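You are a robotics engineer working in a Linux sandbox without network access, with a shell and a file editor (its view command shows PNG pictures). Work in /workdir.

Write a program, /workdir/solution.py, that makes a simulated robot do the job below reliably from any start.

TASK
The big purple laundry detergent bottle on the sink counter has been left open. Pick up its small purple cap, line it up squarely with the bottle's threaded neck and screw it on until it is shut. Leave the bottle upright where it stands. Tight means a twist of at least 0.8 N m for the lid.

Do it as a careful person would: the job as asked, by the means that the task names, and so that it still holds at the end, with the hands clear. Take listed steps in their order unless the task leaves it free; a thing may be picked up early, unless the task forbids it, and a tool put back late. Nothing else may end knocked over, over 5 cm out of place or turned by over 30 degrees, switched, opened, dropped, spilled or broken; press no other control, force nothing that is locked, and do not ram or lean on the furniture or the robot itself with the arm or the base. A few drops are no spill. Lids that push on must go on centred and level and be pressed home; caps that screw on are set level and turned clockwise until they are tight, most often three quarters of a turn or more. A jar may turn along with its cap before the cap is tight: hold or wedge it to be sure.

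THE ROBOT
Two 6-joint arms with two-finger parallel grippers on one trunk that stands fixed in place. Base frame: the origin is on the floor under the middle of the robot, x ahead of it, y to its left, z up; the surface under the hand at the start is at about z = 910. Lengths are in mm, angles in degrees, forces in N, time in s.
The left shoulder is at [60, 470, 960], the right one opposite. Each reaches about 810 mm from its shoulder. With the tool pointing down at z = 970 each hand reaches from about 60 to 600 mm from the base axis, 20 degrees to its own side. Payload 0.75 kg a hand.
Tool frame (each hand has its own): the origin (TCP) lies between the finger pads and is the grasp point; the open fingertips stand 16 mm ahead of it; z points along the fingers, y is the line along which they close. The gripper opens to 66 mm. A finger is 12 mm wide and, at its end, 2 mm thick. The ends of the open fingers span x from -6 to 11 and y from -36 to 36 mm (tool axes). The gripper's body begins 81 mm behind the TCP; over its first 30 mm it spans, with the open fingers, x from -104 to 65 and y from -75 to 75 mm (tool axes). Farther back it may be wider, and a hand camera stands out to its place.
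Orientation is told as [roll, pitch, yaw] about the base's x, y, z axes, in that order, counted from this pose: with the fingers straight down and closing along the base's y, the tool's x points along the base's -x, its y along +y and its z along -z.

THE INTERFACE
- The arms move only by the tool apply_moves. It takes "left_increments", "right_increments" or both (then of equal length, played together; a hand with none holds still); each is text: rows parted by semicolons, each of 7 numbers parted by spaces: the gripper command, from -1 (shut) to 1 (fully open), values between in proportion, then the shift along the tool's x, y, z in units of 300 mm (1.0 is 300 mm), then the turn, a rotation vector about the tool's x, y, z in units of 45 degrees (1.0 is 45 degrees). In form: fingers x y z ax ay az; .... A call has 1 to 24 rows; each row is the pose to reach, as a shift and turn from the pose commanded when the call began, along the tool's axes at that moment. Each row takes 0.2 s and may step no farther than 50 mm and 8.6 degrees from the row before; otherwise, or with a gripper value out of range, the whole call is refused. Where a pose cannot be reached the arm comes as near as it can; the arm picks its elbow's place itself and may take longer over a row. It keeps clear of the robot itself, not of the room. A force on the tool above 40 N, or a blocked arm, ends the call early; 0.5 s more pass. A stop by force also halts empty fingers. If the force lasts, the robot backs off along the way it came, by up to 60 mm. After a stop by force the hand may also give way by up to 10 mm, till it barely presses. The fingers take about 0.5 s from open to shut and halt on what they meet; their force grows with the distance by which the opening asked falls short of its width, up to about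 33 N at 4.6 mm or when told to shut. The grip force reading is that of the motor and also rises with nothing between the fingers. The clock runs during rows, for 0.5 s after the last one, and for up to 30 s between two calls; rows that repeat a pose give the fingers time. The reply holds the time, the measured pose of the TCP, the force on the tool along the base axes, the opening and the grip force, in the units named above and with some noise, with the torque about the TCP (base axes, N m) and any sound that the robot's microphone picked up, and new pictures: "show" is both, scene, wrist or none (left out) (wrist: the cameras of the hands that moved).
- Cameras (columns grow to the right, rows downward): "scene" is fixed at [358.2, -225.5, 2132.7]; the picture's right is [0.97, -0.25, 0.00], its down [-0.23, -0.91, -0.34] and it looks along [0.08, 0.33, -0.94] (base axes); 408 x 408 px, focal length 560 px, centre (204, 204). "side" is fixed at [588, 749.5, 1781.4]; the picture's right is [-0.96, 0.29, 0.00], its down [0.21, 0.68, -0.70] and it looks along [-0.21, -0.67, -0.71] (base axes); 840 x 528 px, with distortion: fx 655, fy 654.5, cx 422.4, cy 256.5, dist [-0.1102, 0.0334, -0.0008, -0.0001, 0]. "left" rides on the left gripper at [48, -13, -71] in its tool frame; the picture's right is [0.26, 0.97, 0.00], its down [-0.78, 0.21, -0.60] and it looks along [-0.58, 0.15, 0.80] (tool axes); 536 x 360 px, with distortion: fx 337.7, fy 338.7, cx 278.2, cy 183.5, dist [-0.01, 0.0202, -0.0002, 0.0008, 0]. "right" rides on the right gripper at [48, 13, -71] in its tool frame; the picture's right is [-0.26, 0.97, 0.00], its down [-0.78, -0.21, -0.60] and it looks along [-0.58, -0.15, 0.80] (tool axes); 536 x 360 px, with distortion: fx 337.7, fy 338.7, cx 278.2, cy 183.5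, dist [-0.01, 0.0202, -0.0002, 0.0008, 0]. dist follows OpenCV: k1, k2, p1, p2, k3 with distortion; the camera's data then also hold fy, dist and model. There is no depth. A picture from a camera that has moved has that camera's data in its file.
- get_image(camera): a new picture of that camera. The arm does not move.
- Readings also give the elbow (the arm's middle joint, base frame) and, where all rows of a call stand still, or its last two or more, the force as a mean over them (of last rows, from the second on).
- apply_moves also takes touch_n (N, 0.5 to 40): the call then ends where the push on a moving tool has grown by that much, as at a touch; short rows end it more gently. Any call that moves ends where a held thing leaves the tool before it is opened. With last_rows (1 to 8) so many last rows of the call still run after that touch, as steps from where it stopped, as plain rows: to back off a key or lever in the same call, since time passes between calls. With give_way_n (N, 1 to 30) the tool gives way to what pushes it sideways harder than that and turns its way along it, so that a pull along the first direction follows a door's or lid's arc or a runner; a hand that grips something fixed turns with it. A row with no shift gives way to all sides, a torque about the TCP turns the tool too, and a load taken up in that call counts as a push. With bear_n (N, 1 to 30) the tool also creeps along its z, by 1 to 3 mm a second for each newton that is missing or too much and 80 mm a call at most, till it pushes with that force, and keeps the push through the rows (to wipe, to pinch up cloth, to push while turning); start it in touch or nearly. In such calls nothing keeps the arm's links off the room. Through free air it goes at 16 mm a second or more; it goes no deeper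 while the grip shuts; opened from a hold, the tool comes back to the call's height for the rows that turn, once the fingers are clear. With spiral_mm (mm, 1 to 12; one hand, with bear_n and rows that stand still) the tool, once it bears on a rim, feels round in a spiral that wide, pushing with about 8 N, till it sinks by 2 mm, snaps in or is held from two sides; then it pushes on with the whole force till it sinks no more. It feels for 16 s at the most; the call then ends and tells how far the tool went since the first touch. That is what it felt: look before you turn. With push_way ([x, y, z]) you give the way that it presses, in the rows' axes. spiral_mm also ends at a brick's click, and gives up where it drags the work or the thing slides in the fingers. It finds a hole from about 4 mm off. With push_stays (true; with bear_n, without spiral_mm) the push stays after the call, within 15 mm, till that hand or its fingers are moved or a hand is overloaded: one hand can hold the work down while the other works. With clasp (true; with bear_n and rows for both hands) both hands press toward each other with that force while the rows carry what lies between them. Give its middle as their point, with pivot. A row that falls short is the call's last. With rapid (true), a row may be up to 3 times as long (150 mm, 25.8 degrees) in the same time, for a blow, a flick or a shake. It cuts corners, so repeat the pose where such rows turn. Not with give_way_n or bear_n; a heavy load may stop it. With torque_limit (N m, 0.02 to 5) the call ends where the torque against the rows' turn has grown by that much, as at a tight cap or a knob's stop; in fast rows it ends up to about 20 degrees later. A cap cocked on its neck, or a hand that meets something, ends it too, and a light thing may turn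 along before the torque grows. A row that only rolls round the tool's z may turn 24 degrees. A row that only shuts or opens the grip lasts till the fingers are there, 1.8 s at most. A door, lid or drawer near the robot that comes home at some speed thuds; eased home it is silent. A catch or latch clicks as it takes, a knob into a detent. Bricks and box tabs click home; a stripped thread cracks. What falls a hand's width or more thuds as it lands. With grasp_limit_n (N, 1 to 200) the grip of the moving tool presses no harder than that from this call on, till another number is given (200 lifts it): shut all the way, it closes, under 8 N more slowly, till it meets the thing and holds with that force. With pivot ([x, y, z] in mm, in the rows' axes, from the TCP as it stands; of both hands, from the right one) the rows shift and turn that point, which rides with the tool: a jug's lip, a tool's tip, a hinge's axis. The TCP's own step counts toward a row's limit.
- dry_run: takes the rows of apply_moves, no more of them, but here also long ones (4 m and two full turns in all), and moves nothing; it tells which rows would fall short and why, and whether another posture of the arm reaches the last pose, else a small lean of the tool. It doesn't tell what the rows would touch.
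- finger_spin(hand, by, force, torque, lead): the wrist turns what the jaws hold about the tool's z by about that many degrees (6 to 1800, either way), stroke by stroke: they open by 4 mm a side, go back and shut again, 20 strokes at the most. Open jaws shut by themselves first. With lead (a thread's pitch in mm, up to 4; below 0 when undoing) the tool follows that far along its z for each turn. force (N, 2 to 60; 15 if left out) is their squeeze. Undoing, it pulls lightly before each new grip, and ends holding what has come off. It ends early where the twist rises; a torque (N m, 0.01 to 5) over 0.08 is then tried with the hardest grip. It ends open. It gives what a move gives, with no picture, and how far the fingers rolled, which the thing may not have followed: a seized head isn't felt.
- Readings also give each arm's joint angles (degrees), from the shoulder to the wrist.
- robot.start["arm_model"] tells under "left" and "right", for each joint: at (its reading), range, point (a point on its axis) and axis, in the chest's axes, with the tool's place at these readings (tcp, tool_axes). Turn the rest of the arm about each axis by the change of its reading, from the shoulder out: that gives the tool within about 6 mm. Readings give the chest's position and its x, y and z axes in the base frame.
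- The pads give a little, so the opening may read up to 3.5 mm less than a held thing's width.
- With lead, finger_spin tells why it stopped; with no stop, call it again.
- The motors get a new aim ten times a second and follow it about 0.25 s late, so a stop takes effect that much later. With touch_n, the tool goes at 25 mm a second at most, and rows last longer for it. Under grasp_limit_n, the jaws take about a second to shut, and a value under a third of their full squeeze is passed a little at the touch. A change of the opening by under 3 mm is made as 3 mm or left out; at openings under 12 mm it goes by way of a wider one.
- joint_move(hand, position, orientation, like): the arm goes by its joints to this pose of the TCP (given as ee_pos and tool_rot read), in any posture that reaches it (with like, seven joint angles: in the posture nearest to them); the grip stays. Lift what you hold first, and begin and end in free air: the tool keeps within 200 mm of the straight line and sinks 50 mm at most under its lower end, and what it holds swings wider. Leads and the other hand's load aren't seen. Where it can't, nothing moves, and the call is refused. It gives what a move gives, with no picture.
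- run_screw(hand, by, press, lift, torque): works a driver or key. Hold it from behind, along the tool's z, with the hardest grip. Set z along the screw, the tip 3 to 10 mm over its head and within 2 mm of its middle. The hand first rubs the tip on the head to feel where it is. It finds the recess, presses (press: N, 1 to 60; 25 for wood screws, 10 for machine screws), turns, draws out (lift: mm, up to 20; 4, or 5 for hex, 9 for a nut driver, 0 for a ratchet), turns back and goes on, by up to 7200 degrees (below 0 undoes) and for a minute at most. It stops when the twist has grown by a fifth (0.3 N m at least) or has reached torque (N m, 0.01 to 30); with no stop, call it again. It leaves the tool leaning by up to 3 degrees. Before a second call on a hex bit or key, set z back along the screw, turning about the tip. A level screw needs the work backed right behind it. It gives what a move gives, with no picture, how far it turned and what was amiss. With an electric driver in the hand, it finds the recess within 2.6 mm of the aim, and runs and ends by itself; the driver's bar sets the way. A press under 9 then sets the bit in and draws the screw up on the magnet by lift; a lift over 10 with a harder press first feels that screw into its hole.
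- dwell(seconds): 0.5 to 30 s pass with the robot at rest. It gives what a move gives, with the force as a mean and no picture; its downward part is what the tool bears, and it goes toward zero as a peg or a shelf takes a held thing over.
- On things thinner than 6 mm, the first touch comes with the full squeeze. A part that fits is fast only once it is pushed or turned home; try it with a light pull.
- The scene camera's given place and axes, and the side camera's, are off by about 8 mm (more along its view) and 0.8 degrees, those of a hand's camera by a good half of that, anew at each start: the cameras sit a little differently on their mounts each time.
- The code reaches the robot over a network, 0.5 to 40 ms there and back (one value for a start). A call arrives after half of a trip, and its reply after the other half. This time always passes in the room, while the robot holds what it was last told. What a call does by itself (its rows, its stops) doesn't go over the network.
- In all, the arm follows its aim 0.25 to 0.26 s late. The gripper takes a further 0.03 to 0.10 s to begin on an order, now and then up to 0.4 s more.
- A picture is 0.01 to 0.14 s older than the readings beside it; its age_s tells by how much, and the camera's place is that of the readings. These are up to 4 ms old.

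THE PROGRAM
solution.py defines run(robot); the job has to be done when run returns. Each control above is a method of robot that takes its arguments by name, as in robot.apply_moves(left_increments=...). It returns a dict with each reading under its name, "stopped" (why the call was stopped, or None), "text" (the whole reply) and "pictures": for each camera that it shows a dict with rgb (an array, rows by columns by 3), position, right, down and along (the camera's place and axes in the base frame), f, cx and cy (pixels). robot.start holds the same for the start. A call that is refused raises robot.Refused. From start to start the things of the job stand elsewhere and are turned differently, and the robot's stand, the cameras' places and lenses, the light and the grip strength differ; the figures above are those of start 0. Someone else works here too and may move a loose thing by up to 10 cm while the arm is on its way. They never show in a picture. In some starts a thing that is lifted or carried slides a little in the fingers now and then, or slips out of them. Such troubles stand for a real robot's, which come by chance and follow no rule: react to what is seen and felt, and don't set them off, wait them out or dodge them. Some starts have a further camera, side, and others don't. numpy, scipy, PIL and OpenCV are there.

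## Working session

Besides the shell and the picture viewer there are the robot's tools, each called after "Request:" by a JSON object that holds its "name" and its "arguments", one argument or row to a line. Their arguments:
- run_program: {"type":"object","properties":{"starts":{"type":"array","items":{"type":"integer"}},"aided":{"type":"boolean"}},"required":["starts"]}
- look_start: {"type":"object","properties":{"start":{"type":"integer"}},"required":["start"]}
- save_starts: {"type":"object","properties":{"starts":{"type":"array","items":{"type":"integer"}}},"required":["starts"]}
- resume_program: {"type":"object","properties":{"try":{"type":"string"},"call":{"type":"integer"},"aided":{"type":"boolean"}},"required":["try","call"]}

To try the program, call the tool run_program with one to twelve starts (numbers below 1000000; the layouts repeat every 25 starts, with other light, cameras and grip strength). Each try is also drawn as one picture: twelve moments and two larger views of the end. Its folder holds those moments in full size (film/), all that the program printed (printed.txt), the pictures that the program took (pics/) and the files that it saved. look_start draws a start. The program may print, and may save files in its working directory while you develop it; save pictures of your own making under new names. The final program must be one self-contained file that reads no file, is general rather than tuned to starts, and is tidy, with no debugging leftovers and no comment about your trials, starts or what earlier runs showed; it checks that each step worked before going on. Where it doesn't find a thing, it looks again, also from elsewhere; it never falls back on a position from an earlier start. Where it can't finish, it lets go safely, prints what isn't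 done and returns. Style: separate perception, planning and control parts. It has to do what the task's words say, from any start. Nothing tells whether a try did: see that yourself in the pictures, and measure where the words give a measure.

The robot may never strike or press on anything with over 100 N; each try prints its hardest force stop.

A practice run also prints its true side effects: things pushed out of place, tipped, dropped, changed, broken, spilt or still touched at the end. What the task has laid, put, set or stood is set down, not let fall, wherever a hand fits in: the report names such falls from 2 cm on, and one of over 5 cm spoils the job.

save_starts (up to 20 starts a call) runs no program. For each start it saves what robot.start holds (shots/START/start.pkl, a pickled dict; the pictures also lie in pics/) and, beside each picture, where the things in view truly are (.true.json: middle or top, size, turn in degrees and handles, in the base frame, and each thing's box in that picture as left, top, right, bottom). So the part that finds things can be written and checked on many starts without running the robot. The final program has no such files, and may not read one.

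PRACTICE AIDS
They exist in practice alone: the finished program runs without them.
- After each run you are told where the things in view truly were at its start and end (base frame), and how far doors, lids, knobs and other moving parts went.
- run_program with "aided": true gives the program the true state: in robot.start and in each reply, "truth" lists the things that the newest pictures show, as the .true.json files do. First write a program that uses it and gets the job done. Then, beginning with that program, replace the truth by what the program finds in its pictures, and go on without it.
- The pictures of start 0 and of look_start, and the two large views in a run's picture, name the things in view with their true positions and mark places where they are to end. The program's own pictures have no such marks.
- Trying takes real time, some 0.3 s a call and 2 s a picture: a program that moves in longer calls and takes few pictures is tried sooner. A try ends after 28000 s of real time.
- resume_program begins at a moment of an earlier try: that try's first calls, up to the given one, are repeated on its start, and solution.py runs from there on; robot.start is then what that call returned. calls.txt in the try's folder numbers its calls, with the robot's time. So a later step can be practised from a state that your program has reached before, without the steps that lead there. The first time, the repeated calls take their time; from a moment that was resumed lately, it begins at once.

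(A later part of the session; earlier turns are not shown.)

```bash
cd /workdir; sed -n 901,1360p solution.py
```

```text
        for guess, span in ((self.cap, 20), (self.cap, 45), (over_bottle, 45)):
            cap = locate_cylinder(view, guess, SEATED_RINGS, span)
            if cap.seen > 0.4:
                self.cap = cap
                return
        raise Trouble("the cap is not to be seen on the bottle")

    # Bringing the cap to the bottle

    def prepare(self):
        """Measure the hands' cameras and joints."""
        for arm in (self.left, self.right):
            arm.sync()
            for dip in (35, 45, 25):
                arm.go(*arm.links.facing(rest_pose(arm.links)[0], dip), within=8)
                if arm.calibrate():
                    break
            else:
                raise Trouble(f"the {arm.hand} camera does not show the fingers")
            arm.look()
        for swing in (28, -32, 0):
            self.left.go(*rest_pose(self.left.links, swing), within=8)
            self.left.look()

    def pick_cap(self):
        right = self.right
        for back, rise, steeper, within in ((100, 100, 12, 8), (45, 25, 0, 3), (15, 8, 0, 1.5)):
            for _ in range(3):
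                aimed_at, dip = self.cap.top, picking_dip(right.links, self.cap.top)
                right.go(*right.links.facing(aimed_at + rise * UP, dip + steeper, back), within=within)
                cap = find_cap(right.look(), self.bottle, [aimed_at])
                if not cap:
                    raise Trouble("the cap is no longer where it was")
                self.cap = cap
                if norm(cap.top - aimed_at) < 0.4 * back + 6:
                    break
                right.go(right.pose()[0] * LEVEL + UP * (COUNTER + 140), within=10)
        right.go(*right.links.facing(self.cap.top - self.PICK_DEPTH * UP, dip), step=5, within=1.2)
        right.note_cap(self.cap)
        right.set_grip(-1)
        right.move(right.pose()[0] + 14 * UP, step=2.5)
        right.move(*right.links.facing(self.cap.top + 50 * UP, dip, 20), step=10)
        if not right.holds_cap():
            raise Trouble("the cap was not picked up")

    def pass_cap(self):
        """Pass the cap from the right hand to the left, whose fingers go in flat under the right ones."""
        left, right, place = self.left, self.right, self.PASSING_PLACE
        dip = picking_dip(right.links, self.cap.top)
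        outward = min(right.links.distance(place), right.links.distance(self.bottle.foot) - 170)
        below = right.links.shoulder * LEVEL + outward * direction(right.links.heading(right.pose()[0]))
        for position in (below + UP * (COUNTER + 160), below + UP * place[2], place):
            right.go(*right.links.facing(position, dip), within=8)
            if not right.holds_cap():
                raise Trouble("the cap has left the right hand")
        left.go(*left.links.facing(place, self.CARRYING_DIP + 15, 120), within=8)
        self.see_held_cap(right)
        cap = right.cap()
        depth = np.clip((cap.top - right.pose()[0]) @ cap.axis + 30, 24, 28)
        for back, steeper, span, within in ((62, 8, 35, 3), (32, 2, 10, 1.2), (6, 0, 8, 1.2)):
            cap = locate_cylinder(left.look(), cap, CAP_RINGS, span, tilt_spread=4)
            if cap.seen < 0.3 or not right.holds_cap():
                raise Trouble("the cap is not to be seen in the right hand")
            position, axes = left.links.facing(cap.top - depth * cap.axis, self.CARRYING_DIP + steeper, back)
            left.go(position, tilt_onto(UP, cap.axis) @ axes, step=8, within=within)
        left.note_cap(cap)
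        left.set_grip(-1)
        if not left.holds_cap():
            left.set_grip(1)
            left.move(*left.links.facing(position, self.CARRYING_DIP, 60), step=8)
            raise Trouble("the left hand missed the cap")

    def part_hands(self):
        """The right hand leaves the cap to the left, which takes it toward the bottle."""
        left, right = self.left, self.right
        right.set_grip(0.88)
        position, axes = right.pose()
        dip = np.degrees(np.arcsin(-axes[2, 2]))
        right.move(position - 25 * axes[:, 2], step=6, hold=0)
        right.go(*right.links.facing(position + 45 * UP, dip - 8, 35), step=10, within=5)
        right.go(*right.links.facing(position + 45 * UP, 42, 130), within=10)
        right.set_grip(1)
        left.go(*left.links.facing(self.PASSING_PLACE + 30 * UP, 30, 50), within=15)
        left.go(*waiting_pose(left.links, self.bottle.foot), within=10)

    def holding(self, mouth, tip=0.0):
        """The left hand's pose that has the cap's mouth here, level or with its far edge tipped down."""
        heading, held = self.left.links.heading(mouth), self.left.held
        axes = slant(heading, self.CARRYING_DIP)
        axes = turn(tip * direction(heading + 90)) @ tilt_onto(axes @ held.axis, UP) @ axes
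        return mouth - axes @ held.mouth, axes

    def hook_tip(self, thread):
        """How far to tip the cap over the neck: its far edge down if the arm reaches, else its near edge."""
        over = thread + 14 * UP + 5 * direction(self.left.links.heading(thread))
        reached = (tip for tip in range(self.HOOK_TIP, 8, -1) if self.left.links.slack(*self.holding(over, tip)) > -2)
        return next(reached, -self.HOOK_TIP)

    def find_neck(self):
        """Close in on the neck, seen past the held cap; gives the middle of the thread's top."""
        left, neck = self.left, Cylinder(self.bottle.foot * LEVEL + UP * (COUNTER + RIM_HEIGHT))
        for distance, span, least in ((215, 35, 0.6), (160, 12, 0.45)):
            for rise, enough in zip((0, 5, -5, 0), np.linspace(0.75, least, 4)):
                axes = self.holding(neck.top, self.PEERING_DIP - left.level_dip())[1]
                left.go(*peering_pose(left.links, left.camera, left.held, axes, neck.top + rise * UP, distance),
                        within=3)
                seen = locate_cylinder(self.see_held_cap(left), neck, NECK_RINGS, span)
                if seen.seen > enough:
                    break
            else:
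                raise Trouble("the neck is not to be seen")
            neck = seen
        return neck.top + UP * (THREAD_TOP - RIM_HEIGHT)

    def sunk(self, thread):
        """How far the held cap has gone down over the thread."""
        return thread[2] - self.left.cap().mouth[2]

    def slip_on(self, thread):
        """Hook the tipped cap's low edge over the neck, draw it level and lower it; tells whether it went down."""
        left, out = self.left, direction(self.left.links.heading(thread))
        left.go(*self.holding(thread + 20 * UP - 70 * out), within=4)
        for _ in range(4):
            tip = self.hook_tip(thread)
            beyond = 5 * np.sign(tip) * out
            left.go(*self.holding(thread + 14 * UP + beyond, tip), step=12, within=1)
            self.see_held_cap(left, learn=False)
            if norm((left.cap().mouth - thread - beyond) * LEVEL) < 1.5:
                break
        left.move(*self.holding(thread - 5 * UP + beyond, tip), step=3, loaded=True)
        left.move(*self.holding(thread - 8 * UP - 0.4 * beyond, tip), step=1.5, loaded=True)
        if self.sunk(thread) < 1.5:
            return False
        left.move(*self.holding(thread - 16 * UP), step=1.5, loaded=True)
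        if self.sunk(thread) < 6:
            return False
        left.move(*self.holding(left.cap().mouth * LEVEL + UP * (thread[2] - SEAT_DEPTH - 3)), step=3, loaded=True)
        self.see_held_cap(left, learn=False)
        return self.sunk(thread) > SEAT_DEPTH - 10

    def seat_cap(self):
        """Set the cap over the neck and leave it there; plan where the bottle can be turned and held."""
        left = self.left
        self.see_held_cap(left)
        overhead = self.see_bottle()
        thread, self.home_yaw = self.find_neck(), self.bottle.yaw
        if self.home is None or norm(thread - self.home) > 25:
            self.home = thread
            clutter = self.clutter - fit_bottle([overhead], self.bottle.foot, [self.bottle.yaw]).foot
            self.stand = thread + turning_shift(self.right.links, left.links, self.bottle.foot, clutter)
        self.dip, heading = screwing_dip(left.links, self.bottle.foot), left.links.heading(thread)
        self.thread = thread + next(self.sidesteps) * direction(heading + 90)
        self.seated = self.slip_on(self.thread)
        if self.seated:
            self.leave_cap()
            self.see_seated_cap()
            if thread[2] - self.cap.mouth[2] > SEAT_DEPTH - 6:
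                return
            self.take_cap(heading)
            self.seated = False
        raise Trouble("the cap did not go over the neck")

    def lift_off(self):
        """Take the cap that is not seated straight up from the neck, and back; one that holds fast is on its thread."""
        left, thread = self.left, self.thread
        start, sunk = left.pose()[0], self.sunk(thread)
        left.move(start + UP * (sunk + 22), step=4, loaded=True)
        if self.sunk(thread) < -8:
            self.thread = None
            left.go(*self.holding(thread + 22 * UP - 100 * direction(left.links.heading(thread))), within=6)
            return
        left.move(start, step=4, loaded=True)
        self.seated = sunk > 10 and left.holds_cap()
        if not self.seated:
            raise Trouble("the left hand did not come off the neck")

    def put_cap_on(self):
        """Go on from wherever the cap is."""
        left, right = self.left, self.right
        if self.seated:
            return
        left.links.planar = True
        if not left.holds_cap():
            if not right.holds_cap():
                self.withdraw(left, right)
                self.survey()
            left.go(*left.links.facing(self.PASSING_PLACE, self.CARRYING_DIP + 15, 250), within=15)
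            if not right.holds_cap():
                self.pick_cap()
            self.pass_cap()
        if right.holds_cap():
            self.part_hands()
        self.seat_cap()

    # Turning the seated cap

    def at_cap(self, heading, back=0.0):
        return (self.cap.top - self.TURN_DEPTH * UP - back * direction(heading),
                slant(heading, self.dip + 6 * back / self.STAND_OFF))

    def hand_heading(self):
        return heading_of(self.left.pose(self.left.goal)[1][:, 1]) - 90

    def swing_to(self, heading):
        """Swing the open hand round the cap, well clear of it."""
        self.left.links.planar, now = False, self.hand_heading()
        headings = np.linspace(now, now + wrap(heading - now), 2 + int(abs(wrap(heading - now)) / 4))[1:]
        self.left.follow([self.at_cap(h, self.STAND_OFF) for h in headings])

    def take_cap(self, heading):
        left = self.left
        self.swing_to(heading)
        for _ in range(3):
            self.see_seated_cap()
            left.go(*self.at_cap(heading, 30), step=12)
            left.go(*self.at_cap(heading), step=8, within=2)
            left.note_cap(self.cap)
            left.held.top[1] = 0
            left.set_grip(-1)
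            if left.holds_cap():
                return
            self.leave_cap()
        raise Trouble("the cap could not be gripped")

    def leave_cap(self):
        left = self.left
        left.relax()
        left.set_grip(1)
        self.cap, heading = Cylinder(left.cap().top), self.hand_heading()
        left.move(left.pose()[0] - 28 * direction(heading), step=7)
        left.move(*self.at_cap(heading, self.STAND_OFF), step=12)

    def twist(self, angle, shift=np.zeros(3)):
        """Turn the gripped cap about its upright axis, anticlockwise by angle, and shift it meanwhile."""
        left = self.left
        position, axes = left.pose(left.goal)
        top = position + axes @ left.held.top
        count = 1 + int(max(abs(angle) / 2.5, norm(shift) / 3))
        turns = [(s, turn(UP * angle * s) @ axes) for s in np.arange(1, count + 1) / count]
        return left.follow([(top + shift * s - r @ left.held.top, r) for s, r in turns], loaded=True)

    def way_to_stand(self, longest):
        way = (self.stand - self.left.cap().top) * LEVEL
        return way * min(1, longest / max(norm(way), 1e-9))

    def slide_to_stand(self, sense):
        """Slide the bottle by its gripped cap; twisted to and fro, it slides rather than tips."""
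        for _ in range(6):
            way = self.way_to_stand(12)
            if norm(way) < 3:
                break
            self.twist(-10 * sense, way / 2)
            self.twist(10 * sense, way / 2)

    def swing_limit(self):
        places = (self.cap.top, self.stand * LEVEL + self.cap.top * UP)
        return min(widest_swing(self.left.links, top - self.TURN_DEPTH * UP, self.dip) for top in places)

    def stroke(self, angle):
        """One stroke of at most this angle, after which the bottle is measured again."""
        angle = np.clip(angle, -2 * self.swing_limit(), 2 * self.swing_limit())
        self.take_cap(self.left.links.heading(self.cap.top) - angle / 2)
        self.twist(angle, self.way_to_stand(0.6 * abs(angle)) - self.PRESS * UP)
        self.slide_to_stand(1 if angle > 0 else -1)
        self.leave_cap()
        self.see_bottle(min(angle, 0) - 18, max(angle, 0) + 18)

    def present_handle(self):
        """Screw on until the bottle, which turns along once the cap is snug, offers its handle to the right hand."""
        for _ in range(20):
            angle = handle_angle(self.right.links, self.bottle)
            if not self.HANDLE_WINDOW[0] < angle < self.HANDLE_WINDOW[1]:
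                self.stroke(-((angle - 5) % 360))
            elif norm((self.stand - self.cap.top) * LEVEL) > 10:
                self.stroke(-2)
            else:
                return
        raise Trouble("the handle did not come round")

    def hold_handle(self):
        right = self.right
        for _ in range(3):
            dip = holding_dip(right.links, self.bottle.handle)
            right.go(*right.links.facing(self.bottle.handle, dip, 110), within=5)
            seen = fit_bottle([right.look()], self.bottle.foot, [self.bottle.yaw], capped=True)
            handle = seen.handle if seen.match > 0.7 else self.bottle.handle
            self.braced = True
            right.set_grip(0.64)
            right.go(*right.links.facing(handle, dip, 35), within=2)
            right.go(*right.links.facing(handle, dip), step=7, within=3)
            right.set_grip(-1)
            if right.grips(HANDLE_RADIUS):
                right.relax()
                return
            self.leave_handle()
            self.see_bottle(-30, 30)
        raise Trouble("the handle could not be gripped")

    def leave_handle(self):
        right = self.right
        right.relax()
        right.set_grip(0.64)
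        position, axes = right.pose()
        right.move(position - 45 * axes[:, 2], step=8)
        right.move(position - 110 * axes[:, 2])
        right.set_grip(1)
        self.braced = False

    def idle_twists(self, headings):
        """What the left arm's own friction adds to the twist that it reads at each heading after the first."""
        twists = []
        for heading in headings:
            self.swing_to(heading)
            twists.append(self.left.reading("torque")[2])
        return np.convolve(np.pad(twists[1:], 1, "edge"), np.ones(3) / 3, "valid")

    def hard_stroke(self, heading, idle_twists, step):
        """Turn in small steps until the cap is tight, while the right hand leans against it; gives the twists."""
        left, right = self.left, self.right
        self.take_cap(heading)
        right.relax()
        rest, lean, twists = right.angles()[0], 0.0, [0.0]
        for idle in idle_twists:
            if not self.twist(-step):
                break
            twists.append(left.reading("torque")[2] - idle)
            self.tight = np.mean(twists[-2:]) > self.TIGHT
            if self.tight:
                break
            push = np.clip(2 * (rest - right.angles()[0]), -0.8, 0.8)
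            if abs(push) > 0.2 and abs(lean + push) < 5:
                ran = right.command([right.aim + np.eye(6)[0] * push * s for s in (0.5, 1, 1)])
                lean = lean + push if ran else 0.0
        left.relax()
        right.relax()
        self.leave_cap()
        return twists

    def tighten(self, step=4.0):
        """Where the fingers slip before the full twist, it will do that they keep up enough for a long way."""
        facing = self.left.links.heading(self.cap.top)
        headings = np.arange(facing + 15, facing - self.swing_limit() - 1, -step)
        idle_twists, enough = self.idle_twists(headings), 0
        for _ in range(12):
            enough += sum(twist > self.ENOUGH for twist in self.hard_stroke(headings[0], idle_twists, step))
            self.tight = self.tight or enough >= 12
            if self.tight:
                return
            if not self.right.grips(HANDLE_RADIUS):
                raise Trouble("the handle has left the right hand")
        raise Trouble("the cap did not get tight")

    def screw_tight(self):
        if not self.tight:
            self.find_handle()
            self.present_handle()
            self.hold_handle()
            self.tighten()
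            self.leave_handle()

    def put_back(self):
        """Turn the bottle as it stood, by its cap, and slide it back. A cap that is not tight goes clockwise only."""
        self.free_bottle()
        self.see_bottle(-48, 24)
        for _ in range(10):
            angle = wrap(self.home_yaw - self.bottle.yaw)
            if abs(angle) <= 8:
                self.stand = self.home
                self.see_seated_cap()
                self.restored = norm((self.cap.top - self.home) * LEVEL) <= 10
                if self.restored:
                    return
            self.stroke(angle if self.tight or angle <= 8 else angle - 360)
        raise Trouble("the bottle is not back in its place")

    # The whole job

    def retreat(self, arm):
        """Take the hand up and back, then to its resting pose."""
        position, rest = arm.pose()[0], rest_pose(arm.links)
        if norm(position - rest[0]) > 40:
            arm.move(*arm.links.facing(position * LEVEL + UP * max(position[2] + 15, rest[0][2]), 35, 50))
            arm.go(*rest, within=20)

    def withdraw(self, *arms):
        for arm in arms:
            if arm.grip < 1:
                arm.set_grip(1)
            self.retreat(arm)

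    def free_bottle(self):
        if not self.seated and self.thread is not None:
            self.lift_off()
        if self.seated and self.left.grip < 1:
            self.leave_cap()
        if self.braced:
            self.leave_handle()

    def start_afresh(self):
        """After a trouble, let go of the capped bottle and find how it stands."""
        self.free_bottle()
        if self.seated:
            self.see_bottle(-84, 90)
            if norm((self.bottle.foot - self.cap.top) * LEVEL) > 35:
                self.cap = Cylinder(self.bottle.foot * LEVEL + self.cap.top * UP)

    def set_cap_down(self, arm):
        """Lower the loose cap onto a bare spot of the counter and let go of it there."""
        spot = bare_spot(arm.links, self.bottle.foot, self.clutter, self.cap_place)
        axes = slant(arm.links.heading(spot), max(arm.level_dip(), SETTING_DIP))
        edge = circle(arm.held.mouth, arm.held.axis, CAP_RADIUS) @ axes.T
        position, out = spot - edge.mean(0) * LEVEL - edge[:, 2].min() * UP, unit(axes[:, 2] * LEVEL)
        arm.go(position + 320 * UP - 200 * out, axes, within=15)
        arm.go(position + 14 * UP, axes, within=3)
        arm.move(position - 6 * UP, step=4, loaded=True)
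        if arm.pose()[0][2] > position[2] + 16:
            raise Trouble("the cap did not get down to the counter")
        arm.set_grip(1)
        arm.move(position - 50 * axes[:, 2], step=8)

    def insist(self, step, tries):
        """Try a step until it works; tells whether it did."""
        for attempt in range(tries):
            try:
                if attempt:
                    self.start_afresh()
                step()
                return True
            except (Trouble, self.robot.Refused) as trouble:
                print(f"Trouble: {trouble}.")
        return False

    def let_go(self):
        """Clear the hands; the one that still has the loose cap sets it down once the other is out of its way."""
        self.free_bottle()
        other, last = (self.left, self.right) if self.right.holds_cap() else (self.right, self.left)
        self.withdraw(other)
        if last.holds_cap():
            self.retreat(last)
            self.set_cap_down(last)
        self.withdraw(last)

    def do(self):
        """Do the job; gives what is left undone."""
        if self.insist(self.survey, 2) and self.insist(self.prepare, 2) and self.insist(self.put_cap_on, 14):
            self.insist(self.screw_tight, 3)
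            self.insist(self.put_back, 3)
        clear = self.insist(self.let_go, 3)
        checks = {"the cap is not on the bottle": self.seated, "the cap is not tight": self.tight,
                  "the bottle is not as it stood": self.restored or not self.seated,
                  "the hands are not clear": clear}
        return [fault for fault, good in checks.items() if not good]


def run(robot):
    undone = Job(robot).do()
    print(f"Not done: {'; '.join(undone)}." if undone else "The cap is screwed on tight.")
```

```bash
cd /workdir; python3 - <<'E'
import ast,re,collections,builtins,symtable
s=open('solution.py').read(); t=ast.parse(s)
words=collections.Counter(re.findall(r'[A-Za-z_]\w*',s))
defs=set()
for n in ast.walk(t):
    if isinstance(n,(ast.FunctionDef,ast.ClassDef)): defs.add(n.name)
    if isinstance(n,ast.Name) and isinstance(n.ctx,ast.Store): defs.add(n.id)
    if isinstance(n,ast.Attribute) and isinstance(n.ctx,ast.Store): defs.add(n.attr)
    if isinstance(n,ast.arg): defs.add(n.arg)
    if isinstance(n,ast.alias): defs.add(n.asname or n.name)
print('once',[d for d in defs if words[d]<2])
st=symtable.symtable(s,'s','exec'); top={x.get_name() for x in st.get_symbols() if x.is_assigned() or x.is_imported() or x.is_namespace()}
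def walk(tb):
    for x in tb.get_symbols():
        if x.is_global() and x.get_name() not in top and not hasattr(builtins,x.get_name()): print('undefined',tb.get_name(),x.get_name())
        if tb.get_type()=='function' and x.is_local() and not x.is_referenced() and x.get_name() not in('_',) :
            used=any(x.get_name() in [y.get_name() for y in c.get_symbols()] for c in tb.get_children())
            if not used: print('unused',tb.get_name(),x.get_name())
    for c in tb.get_children(): walk(c)
walk(st)
E
grep -n -i -E "truth|debug|open\(|imwrite|trial|layout" solution.py
```

```text
once ['run']
unused finger_outline edges
unused finger_outline d
unused genexpr .0
unused ring_points top
unused ring_points axis
unused bottle_parts t
unused bottle_parts ball
unused genexpr .0
unused genexpr .0
unused command origin
unused command axes
unused genexpr .0
unused see_held_cap self
unused genexpr .0
unused twist top
unused genexpr .0
unused genexpr .0
unused retreat self
```

Request:
{"name": "run_program", "arguments": {
  "starts": [1005,1020,1004,1010,1017,1011,1000,1001,1002,1003,1006,1007],
  "aided": false
}}

```text
start 1005: the program ran to its end; ended at 463 s after 292 calls; force stops 0; side effects: none; picture: runs/044_start1005/film.png
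truly, at the start (base frame, mm): laundry detergent middle [502.0, 111.0, 1052.0], turned 37.0 degrees; dinner plate middle [460.0, -350.0, 920.0], turned 90.0 degrees; dish cloth middle [480.0, -740.0, 911.0], its own corners [[659.0, -867.0, 911.0], [610.0, -571.0, 911.0], [309.0, -615.0, 911.0], [361.0, -914.0, 911.0]], 100% lying open; tap spout middle [739.0, 445.0, 1182.0], turned to 0.0 degrees (shut 0.0, open 60.0); lid middle [520.0, -150.0, 930.0], turned 90.0 degrees
truly, at the end (base frame, mm): laundry detergent middle [501.0, 109.0, 1051.0], turned 36.0 degrees; lid middle [501.0, 109.0, 1177.0], turned -142.0 degrees; dinner plate middle [460.0, -350.0, 920.0], turned 90.0 degrees; tap spout middle [739.0, 445.0, 1182.0], turned to 0.0 degrees (shut 0.0, open 60.0); sponge middle [400.0, -80.0, 926.0]; cereal bowl middle [720.0, -450.0, 941.0], turned 90.0 degrees
truly, parts that move: tap spout turns from 0 (shut) to 60 (open) degrees: 0 at the start, 0 to 0 on the way, 0 at the end; candles drawer slides from 0 (shut) to 95 (open) mm: 0 at the start, 0 to 0 on the way, 0 at the end
The cap is screwed on tight.

start 1020: the program ran to its end; ended at 538 s after 349 calls; force stops 0; side effects: none; picture: runs/044_start1020/film.png
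truly, at the start (base frame, mm): laundry detergent middle [430.0, 152.0, 1052.0], turned 111.0 degrees; dinner plate middle [460.0, -300.0, 920.0], turned 90.0 degrees; dish cloth middle [480.0, -690.0, 911.0], its own corners [[659.0, -817.0, 911.0], [610.0, -521.0, 911.0], [309.0, -565.0, 911.0], [361.0, -864.0, 911.0]], 100% lying open; tap spout middle [739.0, 495.0, 1182.0], turned to 0.0 degrees (shut 0.0, open 60.0)
truly, at the end (base frame, mm): laundry detergent middle [426.0, 146.0, 1051.0], turned 112.0 degrees; lid middle [426.0, 146.0, 1177.0], turned -151.0 degrees; dinner plate middle [460.0, -300.0, 920.0], turned 90.0 degrees; tap spout middle [739.0, 495.0, 1182.0], turned to 0.0 degrees (shut 0.0, open 60.0); cereal bowl middle [720.0, -400.0, 941.0], turned 90.0 degrees; dish cloth middle [480.0, -690.0, 911.0], its own corners [[659.0, -817.0, 911.0], [610.0, -521.0, 911.0], [309.0, -565.0, 911.0], [361.0, -864.0, 911.0]], 100% lying open
truly, parts that move: tap spout turns from 0 (shut) to 60 (open) degrees: 0 at the start, 0 to 0 on the way, 0 at the end; dishwasher program dial turns from 0 (shut) to 240 (open) degrees: 0 at the start, 0 to 0 on the way, 0 at the end
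Trouble: the cap did not go over the neck.
Trouble: the cap did not go over the neck.
Trouble: the cap did not go over the neck.
The cap is screwed on tight.

start 1004: the program ran to its end; ended at 517 s after 328 calls; force stops 0; side effects: none; picture: runs/044_start1004/film.png
truly, at the start (base frame, mm): laundry detergent middle [667.0, 181.0, 1051.0], turned 128.0 degrees; dish cloth middle [530.0, -590.0, 911.0], its own corners [[709.0, -717.0, 911.0], [660.0, -421.0, 911.0], [359.0, -465.0, 911.0], [411.0, -764.0, 911.0]], 100% lying open; dinner plate middle [510.0, -200.0, 920.0], turned 90.0 degrees; kitchen roll middle [650.0, -710.0, 1026.0], turned 90.0 degrees
truly, at the end (base frame, mm): laundry detergent middle [668.0, 182.0, 1051.0], turned 126.0 degrees; lid middle [668.0, 182.0, 1177.0], turned -131.0 degrees; dinner plate middle [510.0, -200.0, 920.0], turned 90.0 degrees; dish cloth middle [530.0, -590.0, 911.0], its own corners [[709.0, -717.0, 911.0], [660.0, -421.0, 911.0], [359.0, -465.0, 911.0], [411.0, -764.0, 911.0]], 100% lying open; tap spout middle [789.0, 595.0, 1182.0], turned to 0.0 degrees (shut 0.0, open 60.0); sponge middle [450.0, 70.0, 926.0]; kitchen roll middle [650.0, -710.0, 1026.0], turned 90.0 degrees
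truly, parts that move: tap spout turns from 0 (shut) to 60 (open) degrees: 0 at the start, 0 to 0 on the way, 0 at the end; candles drawer slides from 0 (shut) to 95 (open) mm: -0 at the start, -0 to -0 on the way, -0 at the end; ginger drawer slides from 0 (shut) to 95 (open) mm: 0 at the start, 0 to 0 on the way, 0 at the end; tap lever turns from 0 (shut) to 40 (open) degrees: 0 at the start, 0 to 0 on the way, 0 at the end
The cap is screwed on tight.

start 1010: the program ran to its end; ended at 402 s after 280 calls; force stops 0; side effects: none; picture: runs/044_start1010/film.png
truly, at the start (base frame, mm): laundry detergent middle [620.0, 150.0, 1051.0], turned -118.0 degrees; dish cloth middle [480.0, -640.0, 911.0], its own corners [[659.0, -767.0, 911.0], [610.0, -471.0, 911.0], [309.0, -515.0, 911.0], [361.0, -814.0, 911.0]], 100% lying open; dinner plate middle [460.0, -250.0, 920.0], turned 90.0 degrees; kitchen roll middle [600.0, -760.0, 1026.0], turned 90.0 degrees
truly, at the end (base frame, mm): laundry detergent middle [625.0, 146.0, 1051.0], turned -116.0 degrees; lid middle [625.0, 146.0, 1177.0], turned -138.0 degrees; dinner plate middle [460.0, -250.0, 920.0], turned 90.0 degrees; dish cloth middle [480.0, -640.0, 911.0], its own corners [[659.0, -767.0, 911.0], [610.0, -471.0, 911.0], [309.0, -515.0, 911.0], [361.0, -814.0, 911.0]], 100% lying open; cereal bowl middle [720.0, -350.0, 941.0], turned 90.0 degrees
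truly, parts that move: tap spout turns from 0 (shut) to 60 (open) degrees: 0 at the start, 0 to 0 on the way, 0 at the end; candles drawer slides from 0 (shut) to 95 (open) mm: 0 at the start, 0 to 0 on the way, 0 at the end; ginger drawer slides from 0 (shut) to 95 (open) mm: 0 at the start, 0 to 0 on the way, 0 at the end; tap lever turns from 0 (shut) to 40 (open) degrees: 0 at the start, 0 to 0 on the way, 0 at the end
The cap is screwed on tight.

start 1017: the program ran to its end; ended at 464 s after 299 calls; force stops 1, the hardest at 40 N; side effects: none; picture: runs/044_start1017/film.png
truly, at the start (base frame, mm): laundry detergent middle [637.0, 208.0, 1051.0], turned 2.0 degrees; dish cloth middle [480.0, -640.0, 911.0], its own corners [[659.0, -767.0, 911.0], [610.0, -471.0, 911.0], [309.0, -515.0, 911.0], [361.0, -814.0, 911.0]], 100% lying open; dinner plate middle [460.0, -250.0, 920.0], turned 90.0 degrees; kitchen roll middle [600.0, -760.0, 1026.0], turned 90.0 degrees; tap spout middle [739.0, 545.0, 1182.0], turned to 0.0 degrees (shut 0.0, open 60.0)
truly, at the end (base frame, mm): laundry detergent middle [636.0, 207.0, 1051.0], turned 5.0 degrees; lid middle [636.0, 207.0, 1177.0], turned -134.0 degrees; dinner plate middle [460.0, -250.0, 920.0], turned 90.0 degrees; tap spout middle [739.0, 545.0, 1182.0], turned to 0.0 degrees (shut 0.0, open 60.0); dish cloth middle [480.0, -640.0, 911.0], its own corners [[659.0, -767.0, 911.0], [610.0, -471.0, 911.0], [309.0, -515.0, 911.0], [361.0, -814.0, 911.0]], 100% lying open; cereal bowl middle [720.0, -350.0, 941.0], turned 90.0 degrees
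truly, parts that move: tap spout turns from 0 (shut) to 60 (open) degrees: 0 at the start, 0 to 0 on the way, 0 at the end; dishwasher program dial turns from 0 (shut) to 240 (open) degrees: 0 at the start, 0 to 0 on the way, 0 at the end; dishwasher power button slides from 0 (shut) to 2 (open) mm: -0 at the start, -0 to -0 on the way, -0 at the end; candles drawer slides from 0 (shut) to 95 (open) mm: 0 at the start, 0 to 0 on the way, 0 at the end; tap lever turns from 0 (shut) to 40 (open) degrees: 0 at the start, 0 to 0 on the way, 0 at the end; bouillon drawer slides from 0 (shut) to 95 (open) mm: 0 at the start, 0 to 0 on the way, 0 at the end; ginger drawer slides from 0 (shut) to 95 (open) mm: 0 at the start, 0 to 0 on the way, 0 at the end
The cap is screwed on tight.

start 1011: the program ran to its end; ended at 406 s after 276 calls; force stops 0; side effects: none; picture: runs/044_start1011/film.png
truly, at the start (base frame, mm): laundry detergent middle [469.0, 0.0, 1051.0], turned -56.0 degrees; dinner plate middle [460.0, -450.0, 920.0], turned 90.0 degrees; lid middle [520.0, -250.0, 930.0], turned 90.0 degrees; sponge middle [400.0, -180.0, 926.0]; dishwasher start button middle [289.0, -590.0, 771.0], slid to -0.0 (shut 0.0, open 2.0); dishwasher program dial middle [280.0, -310.0, 777.0], turned to 0.0 degrees (shut 0.0, open 240.0); dishwasher power button middle [289.0, -250.0, 771.0], slid to -0.0 (shut 0.0, open 2.0)
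truly, at the end (base frame, mm): laundry detergent middle [468.0, 0.0, 1052.0], turned -57.0 degrees; dinner plate middle [460.0, -450.0, 920.0], turned 90.0 degrees; tap spout middle [739.0, 345.0, 1182.0], turned to 0.0 degrees (shut 0.0, open 60.0); sponge middle [400.0, -180.0, 926.0]; lid middle [468.0, 0.0, 1177.0], turned -134.0 degrees; mug middle [708.0, -266.0, 958.0], turned 130.0 degrees
truly, parts that move: dishwasher start button slides from 0 (shut) to 2 (open) mm: -0 at the start, -0 to -0 on the way, -0 at the end; dishwasher program dial turns from 0 (shut) to 240 (open) degrees: 0 at the start, 0 to 0 on the way, 0 at the end; dishwasher power button slides from 0 (shut) to 2 (open) mm: -0 at the start, -0 to -0 on the way, -0 at the end; tap spout turns from 0 (shut) to 60 (open) degrees: 0 at the start, 0 to 0 on the way, 0 at the end; candles drawer slides from 0 (shut) to 95 (open) mm: -0 at the start, -0 to -0 on the way, -0 at the end
The cap is screwed on tight.

start 1000: the program ran to its end; ended at 435 s after 285 calls; force stops 0; side effects: none; picture: runs/044_start1000/film.png
truly, at the start (base frame, mm): laundry detergent middle [541.0, 192.0, 1051.0], turned -33.0 degrees; dish cloth middle [530.0, -640.0, 911.0], its own corners [[709.0, -767.0, 911.0], [660.0, -471.0, 911.0], [359.0, -515.0, 911.0], [411.0, -814.0, 911.0]], 100% lying open; dinner plate middle [510.0, -250.0, 920.0], turned 90.0 degrees; dishwasher start button middle [339.0, -390.0, 771.0], slid to -0.0 (shut 0.0, open 2.0)
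truly, at the end (base frame, mm): laundry detergent middle [540.0, 194.0, 1051.0], turned -34.0 degrees; lid middle [540.0, 194.0, 1177.0], turned -137.0 degrees; dinner plate middle [510.0, -250.0, 920.0], turned 90.0 degrees; dish cloth middle [530.0, -640.0, 911.0], its own corners [[709.0, -767.0, 911.0], [660.0, -471.0, 911.0], [359.0, -515.0, 911.0], [411.0, -814.0, 911.0]], 100% lying open; tap spout middle [789.0, 545.0, 1182.0], turned to 0.0 degrees (shut 0.0, open 60.0)
truly, parts that move: dishwasher start button slides from 0 (shut) to 2 (open) mm: -0 at the start, -0 to -0 on the way, -0 at the end; tap spout turns from 0 (shut) to 60 (open) degrees: 0 at the start, 0 to 0 on the way, 0 at the end; dishwasher program dial turns from 0 (shut) to 240 (open) degrees: 0 at the start, 0 to 0 on the way, 0 at the end; dishwasher power button slides from 0 (shut) to 2 (open) mm: -0 at the start, -0 to -0 on the way, -0 at the end; candles drawer slides from 0 (shut) to 95 (open) mm: 0 at the start, 0 to 0 on the way, 0 at the end
The cap is screwed on tight.

start 1001: the program ran to its end; ended at 479 s after 304 calls; force stops 0; side effects: none; picture: runs/044_start1001/film.png
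truly, at the start (base frame, mm): laundry detergent middle [572.0, 76.0, 1051.0], turned 172.0 degrees; dinner plate middle [460.0, -300.0, 920.0], turned 90.0 degrees; dish cloth middle [480.0, -690.0, 911.0], its own corners [[659.0, -817.0, 911.0], [610.0, -521.0, 911.0], [309.0, -565.0, 911.0], [361.0, -864.0, 911.0]], 100% lying open; tap spout middle [739.0, 495.0, 1182.0], turned to 0.0 degrees (shut 0.0, open 60.0)
truly, at the end (base frame, mm): laundry detergent middle [571.0, 76.0, 1051.0], turned 175.0 degrees; dinner plate middle [460.0, -300.0, 920.0], turned 90.0 degrees; tap spout middle [739.0, 495.0, 1182.0], turned to 0.0 degrees (shut 0.0, open 60.0); lid middle [571.0, 76.0, 1177.0], turned -146.0 degrees; cereal bowl middle [720.0, -400.0, 941.0], turned 90.0 degrees
truly, parts that move: tap spout turns from 0 (shut) to 60 (open) degrees: 0 at the start, 0 to 0 on the way, 0 at the end; candles drawer slides from 0 (shut) to 95 (open) mm: 0 at the start, 0 to 0 on the way, 0 at the end; tap lever turns from 0 (shut) to 40 (open) degrees: 0 at the start, 0 to 0 on the way, 0 at the end
The cap is screwed on tight.

start 1002: the program ran to its end; ended at 381 s after 246 calls; force stops 0; side effects: none; picture: runs/044_start1002/film.png
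truly, at the start (base frame, mm): laundry detergent middle [416.0, 144.0, 1051.0], turned -33.0 degrees; dinner plate middle [460.0, -300.0, 920.0], turned 90.0 degrees; dish cloth middle [480.0, -690.0, 911.0], its own corners [[659.0, -817.0, 911.0], [610.0, -521.0, 911.0], [309.0, -565.0, 911.0], [361.0, -864.0, 911.0]], 100% lying open; tap spout middle [739.0, 495.0, 1182.0], turned to 0.0 degrees (shut 0.0, open 60.0)
truly, at the end (base frame, mm): laundry detergent middle [413.0, 138.0, 1051.0], turned -33.0 degrees; lid middle [413.0, 138.0, 1177.0], turned -147.0 degrees; dinner plate middle [460.0, -300.0, 920.0], turned 90.0 degrees; tap spout middle [739.0, 495.0, 1182.0], turned to 0.0 degrees (shut 0.0, open 60.0); cereal bowl middle [720.0, -400.0, 941.0], turned 90.0 degrees; dish cloth middle [480.0, -690.0, 911.0], its own corners [[659.0, -817.0, 911.0], [610.0, -521.0, 911.0], [309.0, -565.0, 911.0], [361.0, -864.0, 911.0]], 100% lying open
truly, parts that move: tap spout turns from 0 (shut) to 60 (open) degrees: 0 at the start, 0 to 0 on the way, 0 at the end; dishwasher program dial turns from 0 (shut) to 240 (open) degrees: 0 at the start, 0 to 0 on the way, 0 at the end
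The cap is screwed on tight.

start 1003: the program ran to its end; ended at 450 s after 298 calls; force stops 1, the hardest at 40 N; side effects: none; picture: runs/044_start1003/film.png
truly, at the start (base frame, mm): laundry detergent middle [614.0, 172.0, 1051.0], turned 2.0 degrees; dish cloth middle [480.0, -640.0, 911.0], its own corners [[659.0, -767.0, 911.0], [610.0, -471.0, 911.0], [309.0, -515.0, 911.0], [361.0, -814.0, 911.0]], 100% lying open; dinner plate middle [460.0, -250.0, 920.0], turned 90.0 degrees; kitchen roll middle [600.0, -760.0, 1026.0], turned 90.0 degrees; tap spout middle [739.0, 545.0, 1182.0], turned to 0.0 degrees (shut 0.0, open 60.0)
truly, at the end (base frame, mm): laundry detergent middle [614.0, 174.0, 1051.0], turned 0.0 degrees; lid middle [614.0, 174.0, 1177.0], turned -138.0 degrees; dinner plate middle [460.0, -250.0, 920.0], turned 90.0 degrees; tap spout middle [739.0, 545.0, 1182.0], turned to 0.0 degrees (shut 0.0, open 60.0); dish cloth middle [480.0, -640.0, 911.0], its own corners [[659.0, -767.0, 911.0], [610.0, -471.0, 911.0], [309.0, -515.0, 911.0], [361.0, -814.0, 911.0]], 100% lying open; cereal bowl middle [720.0, -350.0, 941.0], turned 90.0 degrees
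truly, parts that move: tap spout turns from 0 (shut) to 60 (open) degrees: 0 at the start, 0 to 0 on the way, 0 at the end; dishwasher program dial turns from 0 (shut) to 240 (open) degrees: 0 at the start, 0 to 0 on the way, 0 at the end; candles drawer slides from 0 (shut) to 95 (open) mm: -0 at the start, -0 to -0 on the way, -0 at the end; bouillon drawer slides from 0 (shut) to 95 (open) mm: 0 at the start, 0 to 0 on the way, 0 at the end; ginger drawer slides from 0 (shut) to 95 (open) mm: 0 at the start, 0 to 0 on the way, 0 at the end; tap lever turns from 0 (shut) to 40 (open) degrees: 0 at the start, 0 to 0 on the way, 0 at the end
The cap is screwed on tight.

start 1006: the program ran to its end; ended at 480 s after 302 calls; force stops 0; side effects: none; picture: runs/044_start1006/film.png
truly, at the start (base frame, mm): laundry detergent middle [637.0, 147.0, 1051.0], turned 117.0 degrees; dinner plate middle [460.0, -300.0, 920.0], turned 90.0 degrees; dish cloth middle [480.0, -690.0, 911.0], its own corners [[659.0, -817.0, 911.0], [610.0, -521.0, 911.0], [309.0, -565.0, 911.0], [361.0, -864.0, 911.0]], 100% lying open; tap spout middle [739.0, 495.0, 1182.0], turned to 0.0 degrees (shut 0.0, open 60.0)
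truly, at the end (base frame, mm): laundry detergent middle [636.0, 146.0, 1051.0], turned 114.0 degrees; dinner plate middle [460.0, -300.0, 920.0], turned 90.0 degrees; lid middle [636.0, 146.0, 1177.0], turned -143.0 degrees; tap spout middle [739.0, 495.0, 1182.0], turned to 0.0 degrees (shut 0.0, open 60.0); cereal bowl middle [720.0, -400.0, 941.0], turned 90.0 degrees; dish cloth middle [480.0, -690.0, 911.0], its own corners [[659.0, -817.0, 911.0], [610.0, -521.0, 911.0], [309.0, -565.0, 911.0], [361.0, -864.0, 911.0]], 100% lying open
truly, parts that move: tap spout turns from 0 (shut) to 60 (open) degrees: 0 at the start, 0 to 0 on the way, 0 at the end; dishwasher program dial turns from 0 (shut) to 240 (open) degrees: 0 at the start, 0 to 0 on the way, 0 at the end; candles drawer slides from 0 (shut) to 95 (open) mm: -0 at the start, -0 to -0 on the way, -0 at the end; bouillon drawer slides from 0 (shut) to 95 (open) mm: 0 at the start, 0 to 0 on the way, 0 at the end; tap lever turns from 0 (shut) to 40 (open) degrees: 0 at the start, 0 to 0 on the way, 0 at the end; ginger drawer slides from 0 (shut) to 95 (open) mm: 0 at the start, 0 to 0 on the way, 0 at the end
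The cap is screwed on tight.

start 1007: the program ran to its end; ended at 505 s after 318 calls; force stops 0; side effects: none; picture: runs/044_start1007/film.png
truly, at the start (base frame, mm): laundry detergent middle [624.0, 170.0, 1051.0], turned 139.0 degrees; dish cloth middle [530.0, -590.0, 911.0], its own corners [[709.0, -717.0, 911.0], [660.0, -421.0, 911.0], [359.0, -465.0, 911.0], [411.0, -764.0, 911.0]], 100% lying open; dinner plate middle [510.0, -200.0, 920.0], turned 90.0 degrees; kitchen roll middle [650.0, -710.0, 1026.0], turned 90.0 degrees
truly, at the end (base frame, mm): laundry detergent middle [624.0, 170.0, 1051.0], turned 140.0 degrees; lid middle [624.0, 170.0, 1177.0], turned -138.0 degrees; dinner plate middle [510.0, -200.0, 920.0], turned 90.0 degrees; dish cloth middle [530.0, -590.0, 911.0], its own corners [[709.0, -717.0, 911.0], [660.0, -421.0, 911.0], [359.0, -465.0, 911.0], [411.0, -764.0, 911.0]], 100% lying open; tap spout middle [789.0, 595.0, 1182.0], turned to 0.0 degrees (shut 0.0, open 60.0); kitchen roll middle [650.0, -710.0, 1026.0], turned 90.0 degrees
truly, parts that move: tap spout turns from 0 (shut) to 60 (open) degrees: 0 at the start, 0 to 0 on the way, 0 at the end; candles drawer slides from 0 (shut) to 95 (open) mm: -0 at the start, -0 to -0 on the way, -0 at the end
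The cap is screwed on tight.
```

```bash
cd /workdir; cmp solution.py dev/sol.py && echo "solution.py is the pure file"; cp solution.py dev/final_044.py; ls runs/044_start1020; cat dev/tight.py
```

```text
solution.py is the pure file
calls.txt
film
film.png
pics
printed.txt
solution.py
import sys,re,glob,numpy as np
w=lambda a:(a+180)%360-180
for dn in sorted(glob.glob(f'/workdir/runs/{sys.argv[1]}_start*'),key=lambda s:int(s.split('start')[-1])):
    t=open(dn+'/out.txt').read();num=lambda s:[float(x) for x in re.findall(r'-?\d+\.?\d*',s)]
    T=lambda s:[(num(a),float(b),float(c),float(d)) for a,b,c,d in re.findall(r'^T \d+ lau (\[.*?\]) y(\S+) t(\S+) .*rel (\S+)',s,re.M)]
    try:
        a,b=t.index(' tighten'),t.index(' put_back');pre,mid,post=T(t[:a]),T(t[a:b]),T(t[b:])
        th=num(re.findall(r'slip_on (\[.*\])',t)[-1]);se=[num(x)[2]-th[2] for x in re.findall(r'seated (\[.*?\])',t)]
        first=T(t)[0];last=(pre+mid+post)[-1];sh=re.findall(r'v shift (\[.*?\])',t)[0]
        print(dn.split('_')[-1],'rel snug',[int(w(x[3]-last[3])) for x in pre[-3:]+mid+post[:1]],'drift after %.0f'%w(last[3]-post[0][3]),'top-thread %.0f %.0f..%.0f'%(se[0],min(se),max(se)),'shift',num(sh)[:2],'end off',[int(x) for x in np.subtract(last[0],first[0])[:2]],int(w(last[1]-first[1])),'maxtilt',max(x[2] for x in T(t)),'strokes',t.count('== ')and len(re.findall(r'== \d+ stroke',t)),'gap',re.findall(r'g(\d+\.\d)/\d+ q.*\n== \d+ tighten',t))
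    except Exception as e: print(dn,repr(e))
```

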